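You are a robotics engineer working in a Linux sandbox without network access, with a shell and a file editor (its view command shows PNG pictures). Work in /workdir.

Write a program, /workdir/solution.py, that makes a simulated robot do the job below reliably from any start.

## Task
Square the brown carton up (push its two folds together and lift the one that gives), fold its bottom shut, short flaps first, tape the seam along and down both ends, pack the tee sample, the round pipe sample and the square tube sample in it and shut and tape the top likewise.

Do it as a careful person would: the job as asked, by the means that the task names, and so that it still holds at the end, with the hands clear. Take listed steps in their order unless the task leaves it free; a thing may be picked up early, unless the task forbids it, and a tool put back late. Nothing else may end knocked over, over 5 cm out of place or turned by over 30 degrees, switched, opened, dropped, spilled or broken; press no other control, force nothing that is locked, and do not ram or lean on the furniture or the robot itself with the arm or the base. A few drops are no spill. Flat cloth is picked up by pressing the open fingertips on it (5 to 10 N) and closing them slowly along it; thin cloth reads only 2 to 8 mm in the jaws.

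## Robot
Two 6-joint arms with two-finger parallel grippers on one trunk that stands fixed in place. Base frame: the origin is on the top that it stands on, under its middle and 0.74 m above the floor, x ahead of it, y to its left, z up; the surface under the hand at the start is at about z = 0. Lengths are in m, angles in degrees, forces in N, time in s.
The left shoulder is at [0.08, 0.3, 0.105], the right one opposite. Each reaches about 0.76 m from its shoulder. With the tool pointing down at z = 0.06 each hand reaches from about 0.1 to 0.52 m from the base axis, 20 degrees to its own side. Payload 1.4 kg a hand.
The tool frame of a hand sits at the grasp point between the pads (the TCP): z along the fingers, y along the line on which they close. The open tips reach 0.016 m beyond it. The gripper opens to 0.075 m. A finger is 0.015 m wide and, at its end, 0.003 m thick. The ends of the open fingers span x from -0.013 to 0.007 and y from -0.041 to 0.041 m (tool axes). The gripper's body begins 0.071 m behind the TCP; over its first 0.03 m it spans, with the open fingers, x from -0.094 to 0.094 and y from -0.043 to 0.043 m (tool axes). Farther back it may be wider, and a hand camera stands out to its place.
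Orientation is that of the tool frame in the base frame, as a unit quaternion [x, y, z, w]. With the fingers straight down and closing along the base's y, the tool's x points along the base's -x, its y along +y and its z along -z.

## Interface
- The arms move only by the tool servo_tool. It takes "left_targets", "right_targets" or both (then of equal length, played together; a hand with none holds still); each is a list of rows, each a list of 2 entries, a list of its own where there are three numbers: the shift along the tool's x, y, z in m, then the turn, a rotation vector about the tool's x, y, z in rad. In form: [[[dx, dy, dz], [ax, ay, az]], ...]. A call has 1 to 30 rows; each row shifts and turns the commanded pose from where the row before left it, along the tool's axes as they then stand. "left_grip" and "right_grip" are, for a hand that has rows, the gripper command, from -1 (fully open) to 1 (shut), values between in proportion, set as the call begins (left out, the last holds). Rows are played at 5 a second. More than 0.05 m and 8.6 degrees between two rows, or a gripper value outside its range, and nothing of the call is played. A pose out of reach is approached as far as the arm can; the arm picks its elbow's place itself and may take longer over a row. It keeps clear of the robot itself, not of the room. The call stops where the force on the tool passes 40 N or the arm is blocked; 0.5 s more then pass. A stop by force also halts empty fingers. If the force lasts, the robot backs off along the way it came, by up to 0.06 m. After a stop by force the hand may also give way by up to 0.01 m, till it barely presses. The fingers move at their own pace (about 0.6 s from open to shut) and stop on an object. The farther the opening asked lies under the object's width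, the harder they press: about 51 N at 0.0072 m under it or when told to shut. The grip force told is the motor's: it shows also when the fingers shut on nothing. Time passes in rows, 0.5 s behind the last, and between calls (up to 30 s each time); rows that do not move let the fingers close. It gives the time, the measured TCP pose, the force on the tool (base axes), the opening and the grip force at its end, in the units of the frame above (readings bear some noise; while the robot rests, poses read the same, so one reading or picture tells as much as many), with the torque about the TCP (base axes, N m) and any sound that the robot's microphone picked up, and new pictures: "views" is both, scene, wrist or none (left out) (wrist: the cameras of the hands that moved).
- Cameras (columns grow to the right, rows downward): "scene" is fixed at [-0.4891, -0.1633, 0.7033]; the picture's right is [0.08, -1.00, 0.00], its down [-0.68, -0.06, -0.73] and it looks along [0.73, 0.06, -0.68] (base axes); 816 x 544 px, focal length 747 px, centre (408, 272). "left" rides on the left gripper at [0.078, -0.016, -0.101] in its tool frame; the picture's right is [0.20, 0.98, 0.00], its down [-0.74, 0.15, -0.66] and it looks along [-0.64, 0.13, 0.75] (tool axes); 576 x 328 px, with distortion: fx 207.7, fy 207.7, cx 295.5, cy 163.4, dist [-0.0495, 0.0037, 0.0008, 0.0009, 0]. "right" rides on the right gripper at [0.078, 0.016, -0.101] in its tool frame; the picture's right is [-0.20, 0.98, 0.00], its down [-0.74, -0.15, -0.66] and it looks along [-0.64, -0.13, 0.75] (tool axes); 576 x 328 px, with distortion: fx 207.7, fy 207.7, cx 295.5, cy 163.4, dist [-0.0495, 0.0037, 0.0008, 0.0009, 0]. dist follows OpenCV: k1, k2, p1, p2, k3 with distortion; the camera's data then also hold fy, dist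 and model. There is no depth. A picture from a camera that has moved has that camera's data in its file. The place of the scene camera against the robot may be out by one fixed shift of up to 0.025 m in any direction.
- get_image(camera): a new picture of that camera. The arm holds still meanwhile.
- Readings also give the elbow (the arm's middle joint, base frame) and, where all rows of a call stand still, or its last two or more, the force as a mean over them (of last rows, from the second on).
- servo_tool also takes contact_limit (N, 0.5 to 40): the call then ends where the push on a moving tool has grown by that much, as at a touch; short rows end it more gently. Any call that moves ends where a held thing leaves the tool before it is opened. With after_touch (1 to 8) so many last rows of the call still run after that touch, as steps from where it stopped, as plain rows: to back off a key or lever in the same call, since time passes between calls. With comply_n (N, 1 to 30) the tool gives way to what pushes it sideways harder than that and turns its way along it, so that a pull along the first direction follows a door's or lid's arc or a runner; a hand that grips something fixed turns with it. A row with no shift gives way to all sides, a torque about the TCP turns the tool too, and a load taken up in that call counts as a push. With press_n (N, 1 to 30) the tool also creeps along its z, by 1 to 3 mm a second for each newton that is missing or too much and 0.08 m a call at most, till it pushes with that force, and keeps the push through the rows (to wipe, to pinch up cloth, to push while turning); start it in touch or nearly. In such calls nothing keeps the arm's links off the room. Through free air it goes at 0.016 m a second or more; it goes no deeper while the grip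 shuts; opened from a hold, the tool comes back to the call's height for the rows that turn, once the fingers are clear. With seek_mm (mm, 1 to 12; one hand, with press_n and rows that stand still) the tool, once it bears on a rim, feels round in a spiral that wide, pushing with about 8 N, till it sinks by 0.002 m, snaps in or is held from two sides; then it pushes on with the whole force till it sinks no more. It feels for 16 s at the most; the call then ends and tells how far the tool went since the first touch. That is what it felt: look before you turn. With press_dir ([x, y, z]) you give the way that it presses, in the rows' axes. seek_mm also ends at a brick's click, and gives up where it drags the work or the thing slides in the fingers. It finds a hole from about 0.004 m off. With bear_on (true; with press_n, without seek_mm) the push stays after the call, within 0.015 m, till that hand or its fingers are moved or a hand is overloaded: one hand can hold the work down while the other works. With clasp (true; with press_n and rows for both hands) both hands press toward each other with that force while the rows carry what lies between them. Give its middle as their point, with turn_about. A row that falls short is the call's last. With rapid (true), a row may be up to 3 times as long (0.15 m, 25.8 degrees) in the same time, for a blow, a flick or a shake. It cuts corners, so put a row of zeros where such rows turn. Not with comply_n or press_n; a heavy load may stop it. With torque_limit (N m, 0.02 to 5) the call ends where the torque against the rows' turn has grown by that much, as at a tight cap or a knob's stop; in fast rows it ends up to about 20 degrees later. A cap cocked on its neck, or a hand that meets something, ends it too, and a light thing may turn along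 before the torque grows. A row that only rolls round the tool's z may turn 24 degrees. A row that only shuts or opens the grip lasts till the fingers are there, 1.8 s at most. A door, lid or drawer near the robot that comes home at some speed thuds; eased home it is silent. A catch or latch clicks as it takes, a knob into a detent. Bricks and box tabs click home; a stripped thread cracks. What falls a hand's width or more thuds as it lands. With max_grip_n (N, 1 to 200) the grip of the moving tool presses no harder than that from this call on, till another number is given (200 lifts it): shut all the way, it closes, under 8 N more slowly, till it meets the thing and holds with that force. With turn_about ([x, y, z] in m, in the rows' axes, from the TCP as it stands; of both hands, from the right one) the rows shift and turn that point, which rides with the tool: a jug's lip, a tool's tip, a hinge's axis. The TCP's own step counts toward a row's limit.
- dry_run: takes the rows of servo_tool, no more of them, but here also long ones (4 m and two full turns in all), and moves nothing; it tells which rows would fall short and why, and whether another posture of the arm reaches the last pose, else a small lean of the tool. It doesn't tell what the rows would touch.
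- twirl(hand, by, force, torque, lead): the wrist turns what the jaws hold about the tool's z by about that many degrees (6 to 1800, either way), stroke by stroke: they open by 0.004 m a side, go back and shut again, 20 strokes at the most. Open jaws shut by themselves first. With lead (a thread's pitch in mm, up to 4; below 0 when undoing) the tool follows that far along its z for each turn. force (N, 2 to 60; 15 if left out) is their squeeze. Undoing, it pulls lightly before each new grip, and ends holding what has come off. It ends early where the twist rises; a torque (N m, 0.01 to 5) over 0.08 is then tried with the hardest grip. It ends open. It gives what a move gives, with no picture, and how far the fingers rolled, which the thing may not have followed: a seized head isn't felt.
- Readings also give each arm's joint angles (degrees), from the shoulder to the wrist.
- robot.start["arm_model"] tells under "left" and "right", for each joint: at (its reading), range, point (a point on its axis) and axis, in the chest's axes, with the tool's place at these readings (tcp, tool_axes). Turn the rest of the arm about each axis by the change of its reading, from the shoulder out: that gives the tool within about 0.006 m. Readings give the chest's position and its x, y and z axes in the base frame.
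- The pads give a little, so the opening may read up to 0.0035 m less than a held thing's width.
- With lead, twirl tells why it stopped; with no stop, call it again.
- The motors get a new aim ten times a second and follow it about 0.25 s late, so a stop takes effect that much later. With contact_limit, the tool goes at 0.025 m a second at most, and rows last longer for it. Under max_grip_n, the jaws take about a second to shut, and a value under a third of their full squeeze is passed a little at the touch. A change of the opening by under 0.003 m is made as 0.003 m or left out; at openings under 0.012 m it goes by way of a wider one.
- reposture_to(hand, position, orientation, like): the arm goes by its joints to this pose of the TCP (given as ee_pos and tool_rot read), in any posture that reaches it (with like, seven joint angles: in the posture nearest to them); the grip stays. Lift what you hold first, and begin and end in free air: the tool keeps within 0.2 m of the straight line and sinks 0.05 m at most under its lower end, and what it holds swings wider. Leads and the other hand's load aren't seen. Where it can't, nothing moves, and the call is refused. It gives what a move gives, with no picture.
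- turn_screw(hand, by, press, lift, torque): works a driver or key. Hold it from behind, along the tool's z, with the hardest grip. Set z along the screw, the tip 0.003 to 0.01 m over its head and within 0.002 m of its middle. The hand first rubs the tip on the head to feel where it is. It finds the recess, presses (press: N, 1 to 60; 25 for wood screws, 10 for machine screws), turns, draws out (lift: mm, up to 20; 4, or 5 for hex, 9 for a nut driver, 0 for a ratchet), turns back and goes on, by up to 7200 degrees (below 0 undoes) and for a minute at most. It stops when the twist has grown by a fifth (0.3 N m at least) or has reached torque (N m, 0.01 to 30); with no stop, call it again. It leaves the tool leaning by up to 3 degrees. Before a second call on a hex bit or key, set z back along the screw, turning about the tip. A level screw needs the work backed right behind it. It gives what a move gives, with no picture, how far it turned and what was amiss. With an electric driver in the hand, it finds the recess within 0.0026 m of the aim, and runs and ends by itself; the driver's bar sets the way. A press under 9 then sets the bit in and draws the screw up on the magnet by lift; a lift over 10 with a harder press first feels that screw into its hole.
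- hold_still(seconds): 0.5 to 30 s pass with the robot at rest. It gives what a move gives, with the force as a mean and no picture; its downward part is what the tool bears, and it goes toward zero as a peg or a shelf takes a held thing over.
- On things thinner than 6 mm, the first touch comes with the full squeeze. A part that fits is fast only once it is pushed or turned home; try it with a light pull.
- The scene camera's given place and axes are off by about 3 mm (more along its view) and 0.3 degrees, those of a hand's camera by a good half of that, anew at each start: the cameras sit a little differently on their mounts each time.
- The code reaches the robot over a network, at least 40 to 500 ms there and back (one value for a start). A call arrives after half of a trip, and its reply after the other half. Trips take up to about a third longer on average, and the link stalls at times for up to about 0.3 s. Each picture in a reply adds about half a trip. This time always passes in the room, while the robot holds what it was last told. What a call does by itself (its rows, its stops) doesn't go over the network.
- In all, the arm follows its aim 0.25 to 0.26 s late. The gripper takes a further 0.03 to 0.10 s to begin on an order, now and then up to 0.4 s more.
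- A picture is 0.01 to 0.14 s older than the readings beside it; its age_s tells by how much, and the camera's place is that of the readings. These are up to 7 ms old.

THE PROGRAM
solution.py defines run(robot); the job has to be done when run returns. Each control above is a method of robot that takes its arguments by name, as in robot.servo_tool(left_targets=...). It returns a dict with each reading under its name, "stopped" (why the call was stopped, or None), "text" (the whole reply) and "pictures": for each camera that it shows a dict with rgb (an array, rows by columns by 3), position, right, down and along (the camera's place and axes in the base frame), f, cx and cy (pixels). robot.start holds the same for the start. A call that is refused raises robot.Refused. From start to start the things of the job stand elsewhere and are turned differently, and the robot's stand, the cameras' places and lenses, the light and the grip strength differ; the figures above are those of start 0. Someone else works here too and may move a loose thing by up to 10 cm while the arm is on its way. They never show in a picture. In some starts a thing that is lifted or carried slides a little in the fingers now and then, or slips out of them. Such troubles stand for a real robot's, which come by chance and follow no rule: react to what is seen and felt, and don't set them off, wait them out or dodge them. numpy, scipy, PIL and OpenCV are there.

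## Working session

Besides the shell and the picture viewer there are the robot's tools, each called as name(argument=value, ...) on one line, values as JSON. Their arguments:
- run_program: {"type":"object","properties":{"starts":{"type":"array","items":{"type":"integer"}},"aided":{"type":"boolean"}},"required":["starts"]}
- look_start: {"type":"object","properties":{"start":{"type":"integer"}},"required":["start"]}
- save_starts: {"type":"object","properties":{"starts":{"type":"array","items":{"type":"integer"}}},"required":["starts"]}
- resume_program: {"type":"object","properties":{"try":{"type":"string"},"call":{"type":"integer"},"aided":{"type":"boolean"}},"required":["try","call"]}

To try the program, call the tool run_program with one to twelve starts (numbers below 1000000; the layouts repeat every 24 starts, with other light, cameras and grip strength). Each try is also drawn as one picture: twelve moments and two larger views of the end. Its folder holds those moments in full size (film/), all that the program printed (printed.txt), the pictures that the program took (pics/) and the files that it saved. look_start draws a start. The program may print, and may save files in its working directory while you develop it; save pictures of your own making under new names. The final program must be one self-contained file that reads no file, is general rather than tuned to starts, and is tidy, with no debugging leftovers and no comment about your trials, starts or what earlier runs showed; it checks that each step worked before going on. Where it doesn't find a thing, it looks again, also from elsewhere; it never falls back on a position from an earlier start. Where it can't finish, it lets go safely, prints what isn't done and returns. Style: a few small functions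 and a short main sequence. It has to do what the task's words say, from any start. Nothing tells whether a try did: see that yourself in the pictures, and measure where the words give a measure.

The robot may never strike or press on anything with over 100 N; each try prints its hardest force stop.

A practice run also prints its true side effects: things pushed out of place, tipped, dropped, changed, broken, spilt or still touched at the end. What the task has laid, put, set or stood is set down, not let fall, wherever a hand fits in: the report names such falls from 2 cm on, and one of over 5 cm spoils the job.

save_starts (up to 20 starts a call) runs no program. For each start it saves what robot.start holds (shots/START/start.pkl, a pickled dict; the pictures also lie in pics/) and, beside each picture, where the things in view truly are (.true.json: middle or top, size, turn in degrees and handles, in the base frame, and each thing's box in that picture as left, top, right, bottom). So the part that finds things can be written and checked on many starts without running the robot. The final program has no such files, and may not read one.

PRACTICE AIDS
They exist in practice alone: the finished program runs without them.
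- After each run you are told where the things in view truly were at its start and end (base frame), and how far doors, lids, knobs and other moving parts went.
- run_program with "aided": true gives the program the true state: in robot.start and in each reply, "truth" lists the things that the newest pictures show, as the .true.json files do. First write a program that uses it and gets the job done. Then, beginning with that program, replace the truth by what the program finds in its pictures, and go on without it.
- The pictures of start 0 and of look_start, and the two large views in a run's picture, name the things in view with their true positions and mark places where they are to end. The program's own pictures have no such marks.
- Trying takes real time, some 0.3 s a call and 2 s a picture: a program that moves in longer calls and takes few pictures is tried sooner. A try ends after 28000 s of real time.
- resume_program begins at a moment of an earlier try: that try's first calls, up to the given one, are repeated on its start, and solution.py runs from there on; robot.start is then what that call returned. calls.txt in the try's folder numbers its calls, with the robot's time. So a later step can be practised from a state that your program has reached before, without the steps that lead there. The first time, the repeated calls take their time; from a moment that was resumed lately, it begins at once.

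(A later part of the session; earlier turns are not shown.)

View /workdir/viz/a.png

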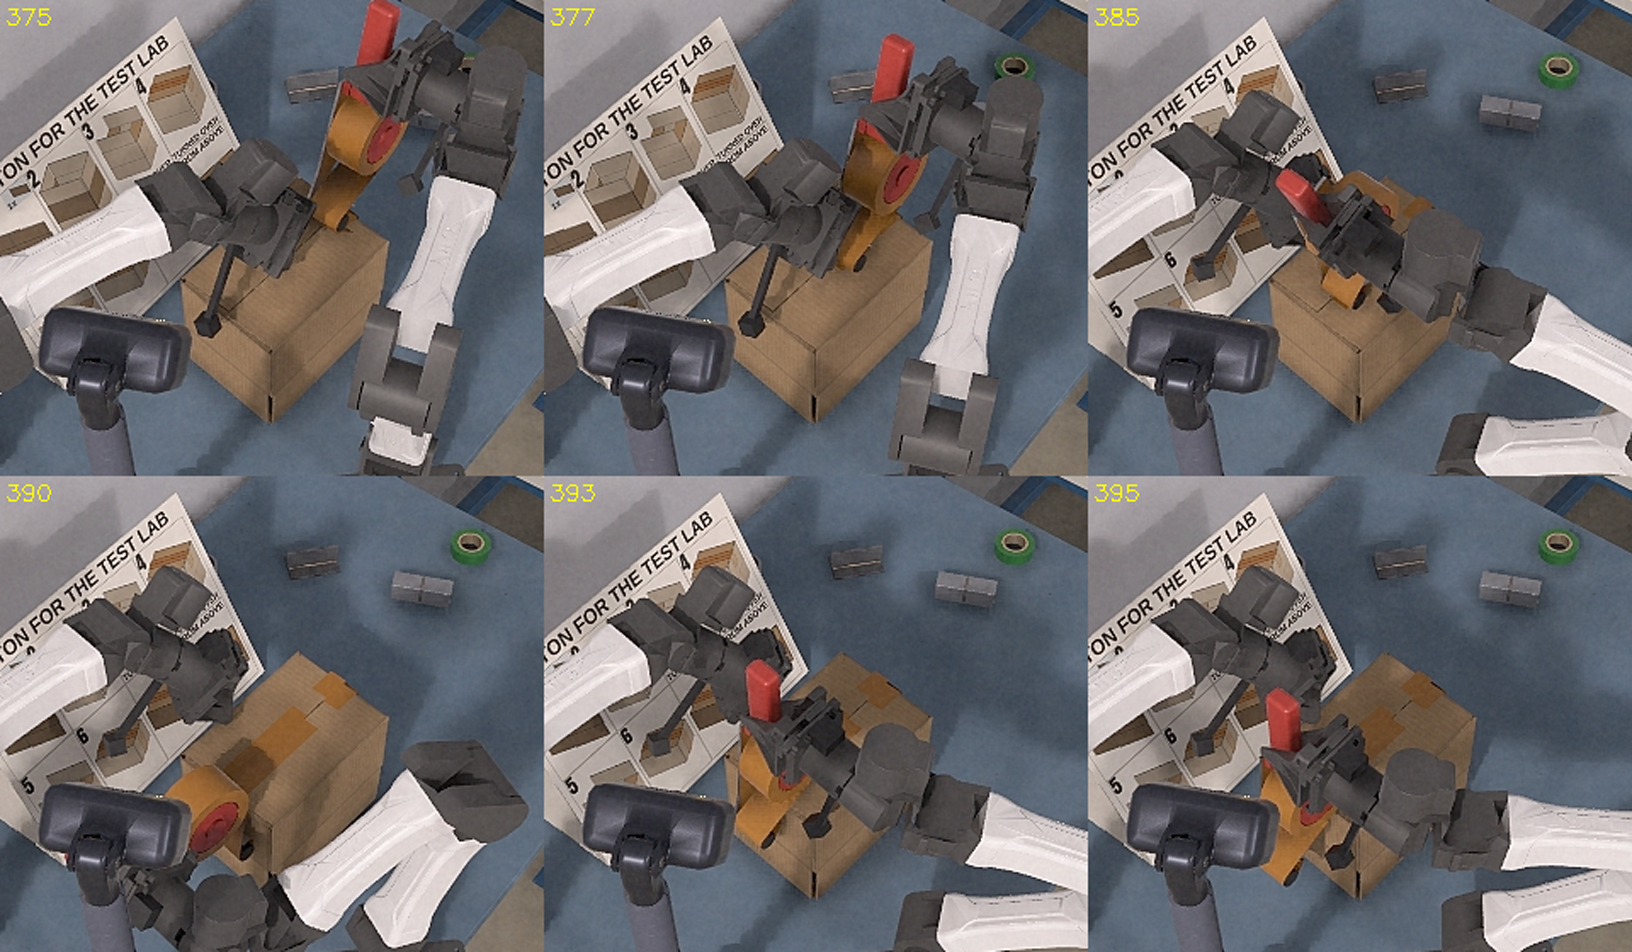

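```bash
cd /workdir && ls -la . dev src old
```

```text
.:
total 84
drwxr-xr-x 10 agent agent  4096 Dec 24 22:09 .
drwxr-xr-x 22 root  root   4096 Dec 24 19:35 ..
drwxr-xr-x  2 agent agent  4096 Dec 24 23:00 dev
-rwxr-xr-x  1 agent agent   711 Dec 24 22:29 mk.sh
drwxr-xr-x  2 agent agent  4096 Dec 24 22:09 old
drwxr-xr-x  2 agent agent  4096 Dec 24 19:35 pics
drwxr-xr-x 59 agent agent  4096 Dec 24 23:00 runs
drwxr-xr-x 25 agent agent  4096 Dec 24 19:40 shots
-rw-r--r--  1 agent agent 29489 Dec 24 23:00 solution.py
drwxr-xr-x  2 agent agent  4096 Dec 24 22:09 src
drwxr-xr-x  3 agent agent  4096 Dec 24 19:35 start0
drwxr-xr-x  2 agent agent  4096 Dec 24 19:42 viz

dev:
total 2292
drwxr-xr-x  2 agent agent    4096 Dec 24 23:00 .
drwxr-xr-x 10 agent agent    4096 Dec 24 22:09 ..
-rw-r--r--  1 agent agent    5741 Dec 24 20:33 base.py
-rw-r--r--  1 agent agent    1885 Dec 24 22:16 cal.py
-rw-r--r--  1 agent agent    1458 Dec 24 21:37 cart.py
-rw-r--r--  1 agent agent 2114308 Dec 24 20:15 col.pkl
-rw-r--r--  1 agent agent     583 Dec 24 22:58 crop.py
-rw-r--r--  1 agent agent    1450 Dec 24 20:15 fitcol.py
-rw-r--r--  1 agent agent    1634 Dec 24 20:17 fitcol2.py
-rw-r--r--  1 agent agent     813 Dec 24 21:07 gun.py
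-rw-r--r--  1 agent agent     911 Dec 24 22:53 gun2.py
-rw-r--r--  1 agent agent    2407 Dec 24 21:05 gunplan.py
-rw-r--r--  1 agent agent    4552 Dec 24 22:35 harness.py
-rw-r--r--  1 agent agent     568 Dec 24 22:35 hist.py
-rw-r--r--  1 agent agent    1170 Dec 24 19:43 kin.py
-rw-r--r--  1 agent agent     844 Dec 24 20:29 last.py
-rw-r--r--  1 agent agent    1616 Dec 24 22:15 lib.py
-rw-r--r--  1 agent agent    1779 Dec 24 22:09 mock.py
-rw-r--r--  1 agent agent    1101 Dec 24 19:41 mont.py
-rw-r--r--  1 agent agent    8620 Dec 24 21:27 motion.py
-rw-r--r--  1 agent agent    1260 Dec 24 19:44 p1.py
-rw-r--r--  1 agent agent     766 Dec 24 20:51 p10.py
-rw-r--r--  1 agent agent    1525 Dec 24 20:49 p11.py
-rw-r--r--  1 agent agent    1567 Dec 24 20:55 p12.py
-rw-r--r--  1 agent agent     529 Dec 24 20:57 p13.py
-rw-r--r--  1 agent agent     776 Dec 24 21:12 p14.py
-rw-r--r--  1 agent agent    1373 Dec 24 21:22 p15.py
-rw-r--r--  1 agent agent    1874 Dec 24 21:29 p16.py
-rw-r--r--  1 agent agent    1354 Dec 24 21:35 p17.py
-rw-r--r--  1 agent agent      54 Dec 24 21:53 p18.py
-rw-r--r--  1 agent agent    1793 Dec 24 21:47 p19.py
-rw-r--r--  1 agent agent    1876 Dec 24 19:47 p2.py
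-rw-r--r--  1 agent agent     920 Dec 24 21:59 p20.py
-rw-r--r--  1 agent agent    1566 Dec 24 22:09 p21.py
-rw-r--r--  1 agent agent    2189 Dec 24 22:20 p22.py
-rw-r--r--  1 agent agent    2438 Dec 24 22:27 p23.py
-rw-r--r--  1 agent agent    2593 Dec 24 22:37 p24.py
-rw-r--r--  1 agent agent    2256 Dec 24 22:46 p25.py
-rw-r--r--  1 agent agent    1632 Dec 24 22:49 p26.py
-rw-r--r--  1 agent agent    1607 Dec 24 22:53 p27.py
-rw-r--r--  1 agent agent    1081 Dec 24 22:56 p28.py
-rw-r--r--  1 agent agent    2114 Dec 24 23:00 p29.py
-rw-r--r--  1 agent agent    1423 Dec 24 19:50 p3.py
-rw-r--r--  1 agent agent    1949 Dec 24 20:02 p4.py
-rw-r--r--  1 agent agent    1021 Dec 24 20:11 p5.py
-rw-r--r--  1 agent agent     924 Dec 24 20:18 p6.py
-rw-r--r--  1 agent agent     691 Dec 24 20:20 p7.py
-rw-r--r--  1 agent agent     765 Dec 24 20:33 p8.py
-rw-r--r--  1 agent agent    1684 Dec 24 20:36 p9.py
-rw-r--r--  1 agent agent    1331 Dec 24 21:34 t.py
-rw-r--r--  1 agent agent     434 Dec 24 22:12 t1.py
-rw-r--r--  1 agent agent    3578 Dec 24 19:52 tools.py
-rw-r--r--  1 agent agent    1702 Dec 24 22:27 up.py

old:
total 32
drwxr-xr-x  2 agent agent 4096 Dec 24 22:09 .
drwxr-xr-x 10 agent agent 4096 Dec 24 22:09 ..
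-rw-r--r--  1 agent agent 5741 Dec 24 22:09 base.py
-rwxr-xr-x  1 agent agent  636 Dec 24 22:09 mk.sh
-rw-r--r--  1 agent agent 8620 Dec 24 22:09 motion.py

src:
total 28
drwxr-xr-x  2 agent agent 4096 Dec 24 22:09 .
drwxr-xr-x 10 agent agent 4096 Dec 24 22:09 ..
-rw-r--r--  1 agent agent 7068 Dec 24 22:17 a_geo.py
-rw-r--r--  1 agent agent 9056 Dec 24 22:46 b_bot.py
```

```bash
cd /workdir && cat src/a_geo.py src/b_bot.py
```

```text
"""Square a flat carton up, shut and tape its bottom, pack three samples, shut and tape its top."""
import cv2
import numpy as np
from scipy.spatial.transform import Rotation

rad, deg, norm = np.radians, np.degrees, np.linalg.norm


class Trouble(Exception):
    """A step did not work."""


# ---------------------------------------------------------------- geometry (m, degrees, 4x4 poses)

def V(*a):
    return np.array(a, float)


def unit(v):
    return np.asarray(v, float) / norm(v)


def wrap(a, period=360):
    return (a + period / 2) % period - period / 2


def turn(axis, angle):
    i, j = (axis + 1) % 3, (axis + 2) % 3
    M = np.zeros(np.shape(angle) + (3, 3))
    M[..., axis, axis] = 1
    M[..., i, i] = M[..., j, j] = np.cos(rad(angle))
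    M[..., j, i] = np.sin(rad(angle))
    M[..., i, j] = -M[..., j, i]
    return M


def rx(a):
    return turn(0, a)


def ry(a):
    return turn(1, a)


def rz(a):
    return turn(2, a)


def rot(v):
    return Rotation.from_rotvec(v).as_matrix()


def rotvec(M):
    return Rotation.from_matrix(M).as_rotvec()


def T(p=(0, 0, 0), axes=np.eye(3)):
    M = np.zeros(np.shape(axes)[:-2] + (4, 4))
    M[..., :3, :3], M[..., :3, 3], M[..., 3, 3] = axes, p, 1
    return M


def inv(M):
    return np.linalg.inv(M)


def xf(M, P):
    """Points P, given in the frame (or frames) M, in the outer frame."""
    P = np.asarray(P, float)
    return P @ np.swapaxes(M[..., :3, :3], -1, -2) + (M[..., None, :3, 3] if P.ndim > 1 else M[..., :3, 3])


def shift(M, *d):
    return T(M[:3, 3] + V(*d), M[:3, :3])


def frame(z, x):
    z = unit(z)
    x = unit(np.asarray(x, float) - z * (z @ np.asarray(x, float)))
    return np.stack([x, np.cross(z, x), z], 1)


def flat(x, y, yaw, z=0):
    return T((x, y, z), rz(yaw))


def yaw_of(M):
    return deg(np.arctan2(M[1, 0], M[0, 0]))


def down(yaw=0):
    """Axes of a tool that points down, with its -x toward yaw."""
    return rz(yaw) @ np.diag([-1., 1, -1])


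def lerp(A, B, t):
    return T(A[:3, 3] + (B[:3, 3] - A[:3, 3]) * t, A[:3, :3] @ rot(rotvec(A[:3, :3].T @ B[:3, :3]) * t))


def dist(A, B):
    return norm(A[:3, 3] - B[:3, 3]), deg(norm(rotvec(A[:3, :3].T @ B[:3, :3])))


def line(A, B, step=.03, angle=7):
    d, a = dist(A, B)
    n = max(1, int(np.ceil(max(d / step, a / angle))))
    return [lerp(A, B, (i + 1) / n) for i in range(n)]


def to_segment(P, A, B):
    d = (B - A)[..., None, :]
    P = P - A[..., None, :]
    t = np.clip((P * d).sum(-1) / (d * d).sum(-1), 0, 1)
    return norm(P - t[..., None] * d, axis=-1)


def solid(M, normals, offsets):
    """A convex obstacle: its outward normals and their offsets."""
    N = np.asarray(normals, float) @ M[:3, :3].T
    return N, np.asarray(offsets, float) + N @ M[:3, 3]


def box(M, lo, hi):
    return solid(M, np.vstack([np.eye(3), -np.eye(3)]), np.r_[hi, -np.asarray(lo)])


def outside(P, radii, solids):
    """How far the balls P stay outside the solids."""
    gaps = [((P @ N.T - d).max(-1) - radii).min(-1) for N, d in solids]
    return np.min(gaps + [np.ones(P.shape[:-2])], 0)


# ---------------------------------------------------------------- the arms

L, R = 'left', 'right'
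OTHER = {L: R, R: L}
BASE = {L: V(.06, .3, .105), R: V(.06, -.3, .105)}
LO = {L: V(-173, -88, 2, -88, -88, -118), R: V(-148, -88, 2, -88, -88, -118)}
HI = {L: V(148, 118, 175, 88, 88, 118), R: V(173, 118, 175, 88, 88, 118)}
UPPER, FORE, BEND, LINK = .264, np.hypot(.245, .06), deg(np.arctan2(.06, .245)), .074
FLANGE, REACH = ry(90), V(.044, 0, .1663)
SLACK = V(.42, .45, .9, .95, .75, .85)          # how far friction leaves each joint behind its aim
STIFF = V(80, 80, 80, 10, 10, 10)               # N m per rad
LEAD = V(3, 3, 3, 12, 12, 6)                    # the most by which a joint's aim is corrected
END = V(.002, 0, .016)                          # the end of the shut fingers
TIP = T(-END)
Z = V(0, 0, 1)


def chain(h, q):
    """Tool pose and shoulder, elbow and the two wrist points, for one or many sets of joint angles."""
    q1, q2, q3, q4, q5, q6 = np.moveaxis(q, -1, 0)
    A = rz(q1)
    B = A @ ry(q2 + q3 + q4 - 90)
    s = BASE[h] + A[..., 0] * .02
    e = s + (A @ ry(q2))[..., 2] * UPPER
    w = e + (A @ ry(q2 + q3 - BEND))[..., 2] * FORE
    c = w + B[..., 0] * LINK
    axes = B @ rz(-q5) @ rx(q6) @ FLANGE
    return T(c + axes @ REACH, axes), s, e, w, c


def fk(h, q):
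    return chain(h, np.asarray(q, float))[0]


def ik(h, M):
    """Joint angles for one or many tool poses, and how far they stay within the limits."""
    M = np.asarray(M)
    c = M[..., :3, 3] - M[..., :3, :3] @ REACH - BASE[h]
    q1 = deg(np.arctan2(c[..., 1], c[..., 0]))
    X = rz(-q1) @ M[..., :3, :3] @ FLANGE.T
    q5 = -deg(np.arcsin(np.clip(X[..., 1, 0], -1, 1)))
    pitch = wrap(deg(np.arctan2(-X[..., 2, 0], X[..., 0, 0])) - 60) + 60
    X = rz(q5) @ ry(-pitch) @ X
    out = np.hypot(c[..., 0], c[..., 1]) - .02 - LINK * np.cos(rad(pitch))
    up = c[..., 2] + LINK * np.sin(rad(pitch))
    span = np.hypot(out, up)
    g = np.arccos(np.clip((span ** 2 - UPPER ** 2 - FORE ** 2) / (2 * UPPER * FORE), -1, 1))
    q2 = deg(np.arctan2(out, up) - np.arctan2(FORE * np.sin(g), UPPER + FORE * np.cos(g)))
    q3 = deg(g) + BEND
    q = np.stack([q1, q2, q3, pitch + 90 - q2 - q3, q5, deg(np.arctan2(X[..., 2, 1], X[..., 1, 1]))], -1)
    return q, np.minimum(np.minimum(q - LO[h], HI[h] - q).min(-1), (UPPER + FORE - span) * 1000)


def jacobian(h, q):
    M, s, e, w, c = chain(h, q)
    side = rz(q[0])[:, 1]
    axes = np.array([Z, side, side, side, np.cross(side, unit(c - w)), M[:3, 2]])
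    return np.hstack([np.cross(axes, M[:3, 3] - [BASE[h], s, e, w, c, c]), axes]).T


def joint_line(h, a, b):
    """Tool poses along a straight line of the joints."""
    probe = fk(h, np.linspace(a, b, 21))
    n = 20 * max(max(d / .04, t / 7.5) for d, t in map(dist, probe, probe[1:]))
    return list(fk(h, np.linspace(a, b, int(n) + 3))[1:])


def hand_balls(h, gap):
    g, k = gap / 2, .016 if h == R else -.016
    half = [(0, g, .004, .011), (-.018, g + .005, -.04, .026), (-.06, .025, -.074, .035)]
    return np.array(half + [(x, -y, z, r) for x, y, z, r in half]
                    + [(.08, k, -.11, .024), (.03, 0, -.1, .02), (-.044, 0, -.14, .04)])


def arm_balls(h, q, hand):
    """Centres and radii of balls that fill the hand (first) and the arm, with shoulder and elbow."""
    M, s, e, w, c = chain(h, q)
    links = [c, w] + [e + (w - e) * t for t in np.arange(0, 1, .17)] + [s + (e - s) * t for t in (.2, .45, .7)]
    P = np.concatenate([xf(M, hand[:, :3]), np.stack(links, -2)], -2)
    return P, np.r_[hand[:, 3], .042, .042, [.035] * 9], s, e


def off_stand(P, radii):
    """How far balls stay from the camera post and from the feet of the arms, for each of these."""
    parts = {'foot': ((0, 0, 0), (0, 0, .055), .048), 'pole': ((0, 0, .1), (-.195, 0, .6), .02),
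             L: ((.06, .3, 0), (.06, .3, .09), .065), R: ((.06, -.3, 0), (.06, -.3, .09), .065)}
    return {k: to_segment(P, V(*a), V(*b)) - r - radii for k, (a, b, r) in parts.items()}


class Bot:
    """Moves the two soft arms, allowing for their friction and for the forces that they are to exert."""

    def __init__(self, robot):
        self.robot, self.now = robot, robot.start
        self.sent = {h: self.pose(h) for h in BASE}      # as commanded
        self.goal = {h: self.pose(h) for h in BASE}      # as meant
        self.side = {h: np.zeros(6) for h in BASE}       # which way each joint went last
        self.bias = {h: np.zeros(6) for h in BASE}
        self.push = {h: [] for h in BASE}                # (force, its point in the tool frame)
        self.load = {h: np.zeros((0, 4)) for h in BASE}  # balls that fill what the hand holds
        self.solids = {}

    def call(self, control, **args):
        try:
            reply = getattr(self.robot, control)(**args)
        except self.robot.Refused as why:
            raise Trouble(f'refused: {why}')
        if control != 'get_image':
            self.now = reply
        return reply

    def look(self, camera):
        return self.call('get_image', camera=camera)['pictures'][camera]

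    def pose(self, h):
        return T(self.now[h + '_ee_pos'], Rotation.from_quat(self.now[h + '_tool_rot']).as_matrix())

    def gap(self, h):
        return self.now[h + '_finger_gap']

    def aims(self, h, path):
        """What to command so that the hand follows the path and exerts its push."""
        joints, margin = ik(h, [self.goal[h]] + path)
        if margin[1:].min() < 0:
            raise Trouble(f'the {h} hand cannot reach there')
        aims = []
        for M, before, q in zip(path, joints, joints[1:]):
            self.side[h] = np.clip(self.side[h] + (q - before) / .2, -1, 1)
            wrench = sum((np.r_[F, np.cross(M[:3, :3] @ p, F)] for F, p in self.push[h]), np.zeros(6))
            lead = SLACK * self.side[h] + self.bias[h] + deg(jacobian(h, q).T @ wrench / STIFF)
            aims.append(fk(h, np.clip(q + lead, LO[h], HI[h])))
        self.goal[h] = path[-1]
        return aims

    def play(self, paths, grips=(), **options):
        """Plays a list of poses for one hand or both."""
        n = max(map(len, paths.values()))
        aims = {h: self.aims(h, list(p) + [p[-1]] * (n - len(p))) for h, p in paths.items()}
        poses = {h: [self.sent[h]] for h in paths}
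        for i in range(n):
            k = max(len(line(poses[h][-1], aims[h][i], .048, 8.3)) for h in paths)
            for h, done in poses.items():
                done += [lerp(done[-1], aims[h][i], (j + 1) / k) for j in range(k)]
        for i in range(0, len(poses[h]) - 1, 30):
            args = {h + '_grip': g for h, g in dict(grips).items()}
            for h, all_poses in poses.items():
                part = np.array(all_poses[i:i + 31])
                args[h + '_targets'] = [[D[:3, 3].tolist(), rotvec(D[:3, :3]).tolist()]
                                        for D in inv(part[:-1]) @ part[1:]]
                self.sent[h] = part[-1]
            reply = self.call('servo_tool', **args, **options)
            if reply['stopped'] or 'approached as far' in reply['text']:
                raise Trouble(f"stopped: {reply['stopped']}")

    def move(self, h, goal, step=.03, wait=0, grip=None, **options):
        self.play({h: line(self.goal[h], goal, step) + [goal] * wait}, {} if grip is None else {h: grip}, **options)

    def nudge(self, h, d, step=.03, **options):
        self.move(h, shift(self.goal[h], *d), step, **options)

    def hold(self, rows=3):
        """Both hands stay, with whatever push they have been given."""
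        self.play({h: [self.goal[h]] * rows for h in BASE})

    def grip(self, h, value, **options):
        self.move(h, self.goal[h], wait=3, grip=value, **options)

    def press(self, h, force, at=END):
        self.push[h] = [(V(*force), at)] if any(force) else []
        self.move(h, self.goal[h], wait=2)

    def settle(self, h, tries=3):
        """Takes out what is left between the goal and the reading."""
        for _ in range(tries):
            d, a = dist(self.pose(h), self.goal[h])
            if d < .0012 and a < 1:
                return
            error = ik(h, self.goal[h])[0] - ik(h, self.pose(h))[0]
            off = abs(error) > .12
            self.side[h][off] = np.sign(error[off])
            self.bias[h][off] += .8 * error[off]
            self.move(h, self.goal[h])

    def steer(self, paths, grips=(), **options):
        """Plays the paths against some load, and makes up in later moves for what the hands trail."""
        self.play(paths, grips, **options)
        for h in paths:
            error = ik(h, self.goal[h])[0] - ik(h, self.pose(h))[0]
            self.bias[h] = np.clip(self.bias[h] + .7 * error, -LEAD, LEAD)

    def follow(self, paths, within=.005, tries=4):
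        """Steers along the paths and keeps pushing till the hands have got to their ends."""
        for _ in range(tries):
            self.steer(paths)
            if all(dist(self.pose(h), self.goal[h])[0] < within for h in paths):
                return True
            paths = {h: [self.goal[h]] for h in paths}
        return False

    def relax(self, *hands):
        for h in hands:
            self.push[h], self.bias[h] = [], np.zeros(6)

    def touch(self, h, goal, early=.012, far=.02):
        """Creeps to the goal and on until something holds the hand back; gives the pose there."""
        way = unit(goal[:3, 3] - self.goal[h][:3, 3])
        self.move(h, shift(goal, *(-way * early)), .008)
        least = np.inf
        for _ in range(int((early + far) / .004) + 1):
            lag = (self.goal[h] - self.pose(h))[:3, 3] @ way
            least = min(least, lag)
            if lag - least > .005:
                break
            self.nudge(h, way * .004, .002)
        return self.pose(h)

    def balls(self, h, q, gap=None):
        return arm_balls(h, q, np.vstack([hand_balls(h, self.gap(h) if gap is None else gap), self.load[h]]))

    def room(self, h, q, skip=(), gap=None):
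        """How much room the arm has, at one or many sets of joint angles."""
        P, r, s, e = self.balls(h, q, gap)
        stand = off_stand(P, r)
        own = np.minimum(stand.pop(h), to_segment(P, s, e) - .039 - r)[..., :9]
        gaps = [g.min(-1) for g in stand.values()] + [own.min(-1) - .005]
        gaps.append(outside(P, r, [v for k, v in self.solids.items() if k not in skip]))
        if 'table' not in skip:
            gaps.append((P[..., 2] - r).min(-1) + .008)
        if 'arm' not in skip:
            Q, t, _, _ = self.balls(OTHER[h], ik(OTHER[h], self.goal[OTHER[h]])[0])
            gaps.append((norm(P[..., None, :] - Q, axis=-1) - r[:, None] - t).min((-1, -2)))
        return np.min(gaps, 0)

    def fit(self, h, poses, skip=(), gap=None):
        """How well the arm fits at these tool poses: above 0 where it does."""
        q, margin = ik(h, poses)
        return np.minimum(margin / 300, self.room(h, q, skip, gap))

    def route(self, h, a, z):
        """Joint angles to pass on a free way from a to z."""
        ends = [(self.room(h, q), fk(h, q)[:3, 3]) for q in (a, z)]

        def free(u, v, need):
            q = np.linspace(u, v, 30)
            M, _, _, _, c = chain(h, q)
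            for room, p in ends:
                need = np.minimum(need, room - .003 + .2 * norm(M[..., :3, 3] - p, axis=-1))
            outward = ((c - BASE[h]) * rz(q[..., 0])[..., 0]).sum(-1)
            return ((self.room(h, q) > need) & (outward > .06) & (q[..., 2] > 20)).all(0)

        if free(a, z, .03):
            return [z]
        rng, weight = np.random.default_rng(0), V(1.5, 1.5, 1, .6, .5, .4)
        for need, spread in ((.035, .8), (.03, 1.3), (.022, 1), (.015, 1.5), (.008, 1)):
            via = a + (z - a) * rng.choice([0, .3, .5, .7, 1], (1500, 1))
            via += (rng.normal(size=via.shape) * 22 + V(0, -12, -6, 0, 0, 0)) * spread * rng.uniform(.2, 1, (1500, 1))
            via = np.clip(via, LO[h] + 5, HI[h] - 5)
            via = via[self.room(h, via) > need][:250]
            first, last = via[free(via * 0 + a, via, need)], via[free(via, via * 0 + z, need)]
            u, v = np.repeat(first, len(last), 0), np.tile(last, (len(first), 1))
            cost = sum(norm(d * weight, axis=-1) for d in (u - a, v - u, z - v))
            for batch in np.array_split(np.argsort(cost)[:600], 6) if len(cost) > 5 else ():
                good = batch[free(u[batch], v[batch], need)]
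                if len(good):
                    return [u[good[0]], v[good[0]], z]
        raise Trouble(f'no free way for the {h} hand')

    def travel(self, h, goal, grip=None, **options):
        """Goes to the goal by a way that keeps clear of everything known."""
        a, (z, margin) = ik(h, self.goal[h])[0], ik(h, goal)
        if margin < 0:
            raise Trouble(f'the {h} hand cannot reach there')
        way = [a] + self.route(h, a, z)
        self.bias[h] *= 0
        path = [M for u, v in zip(way, way[1:]) for M in joint_line(h, u, v)]
        self.play({h: path}, {} if grip is None else {h: grip}, **options)
```

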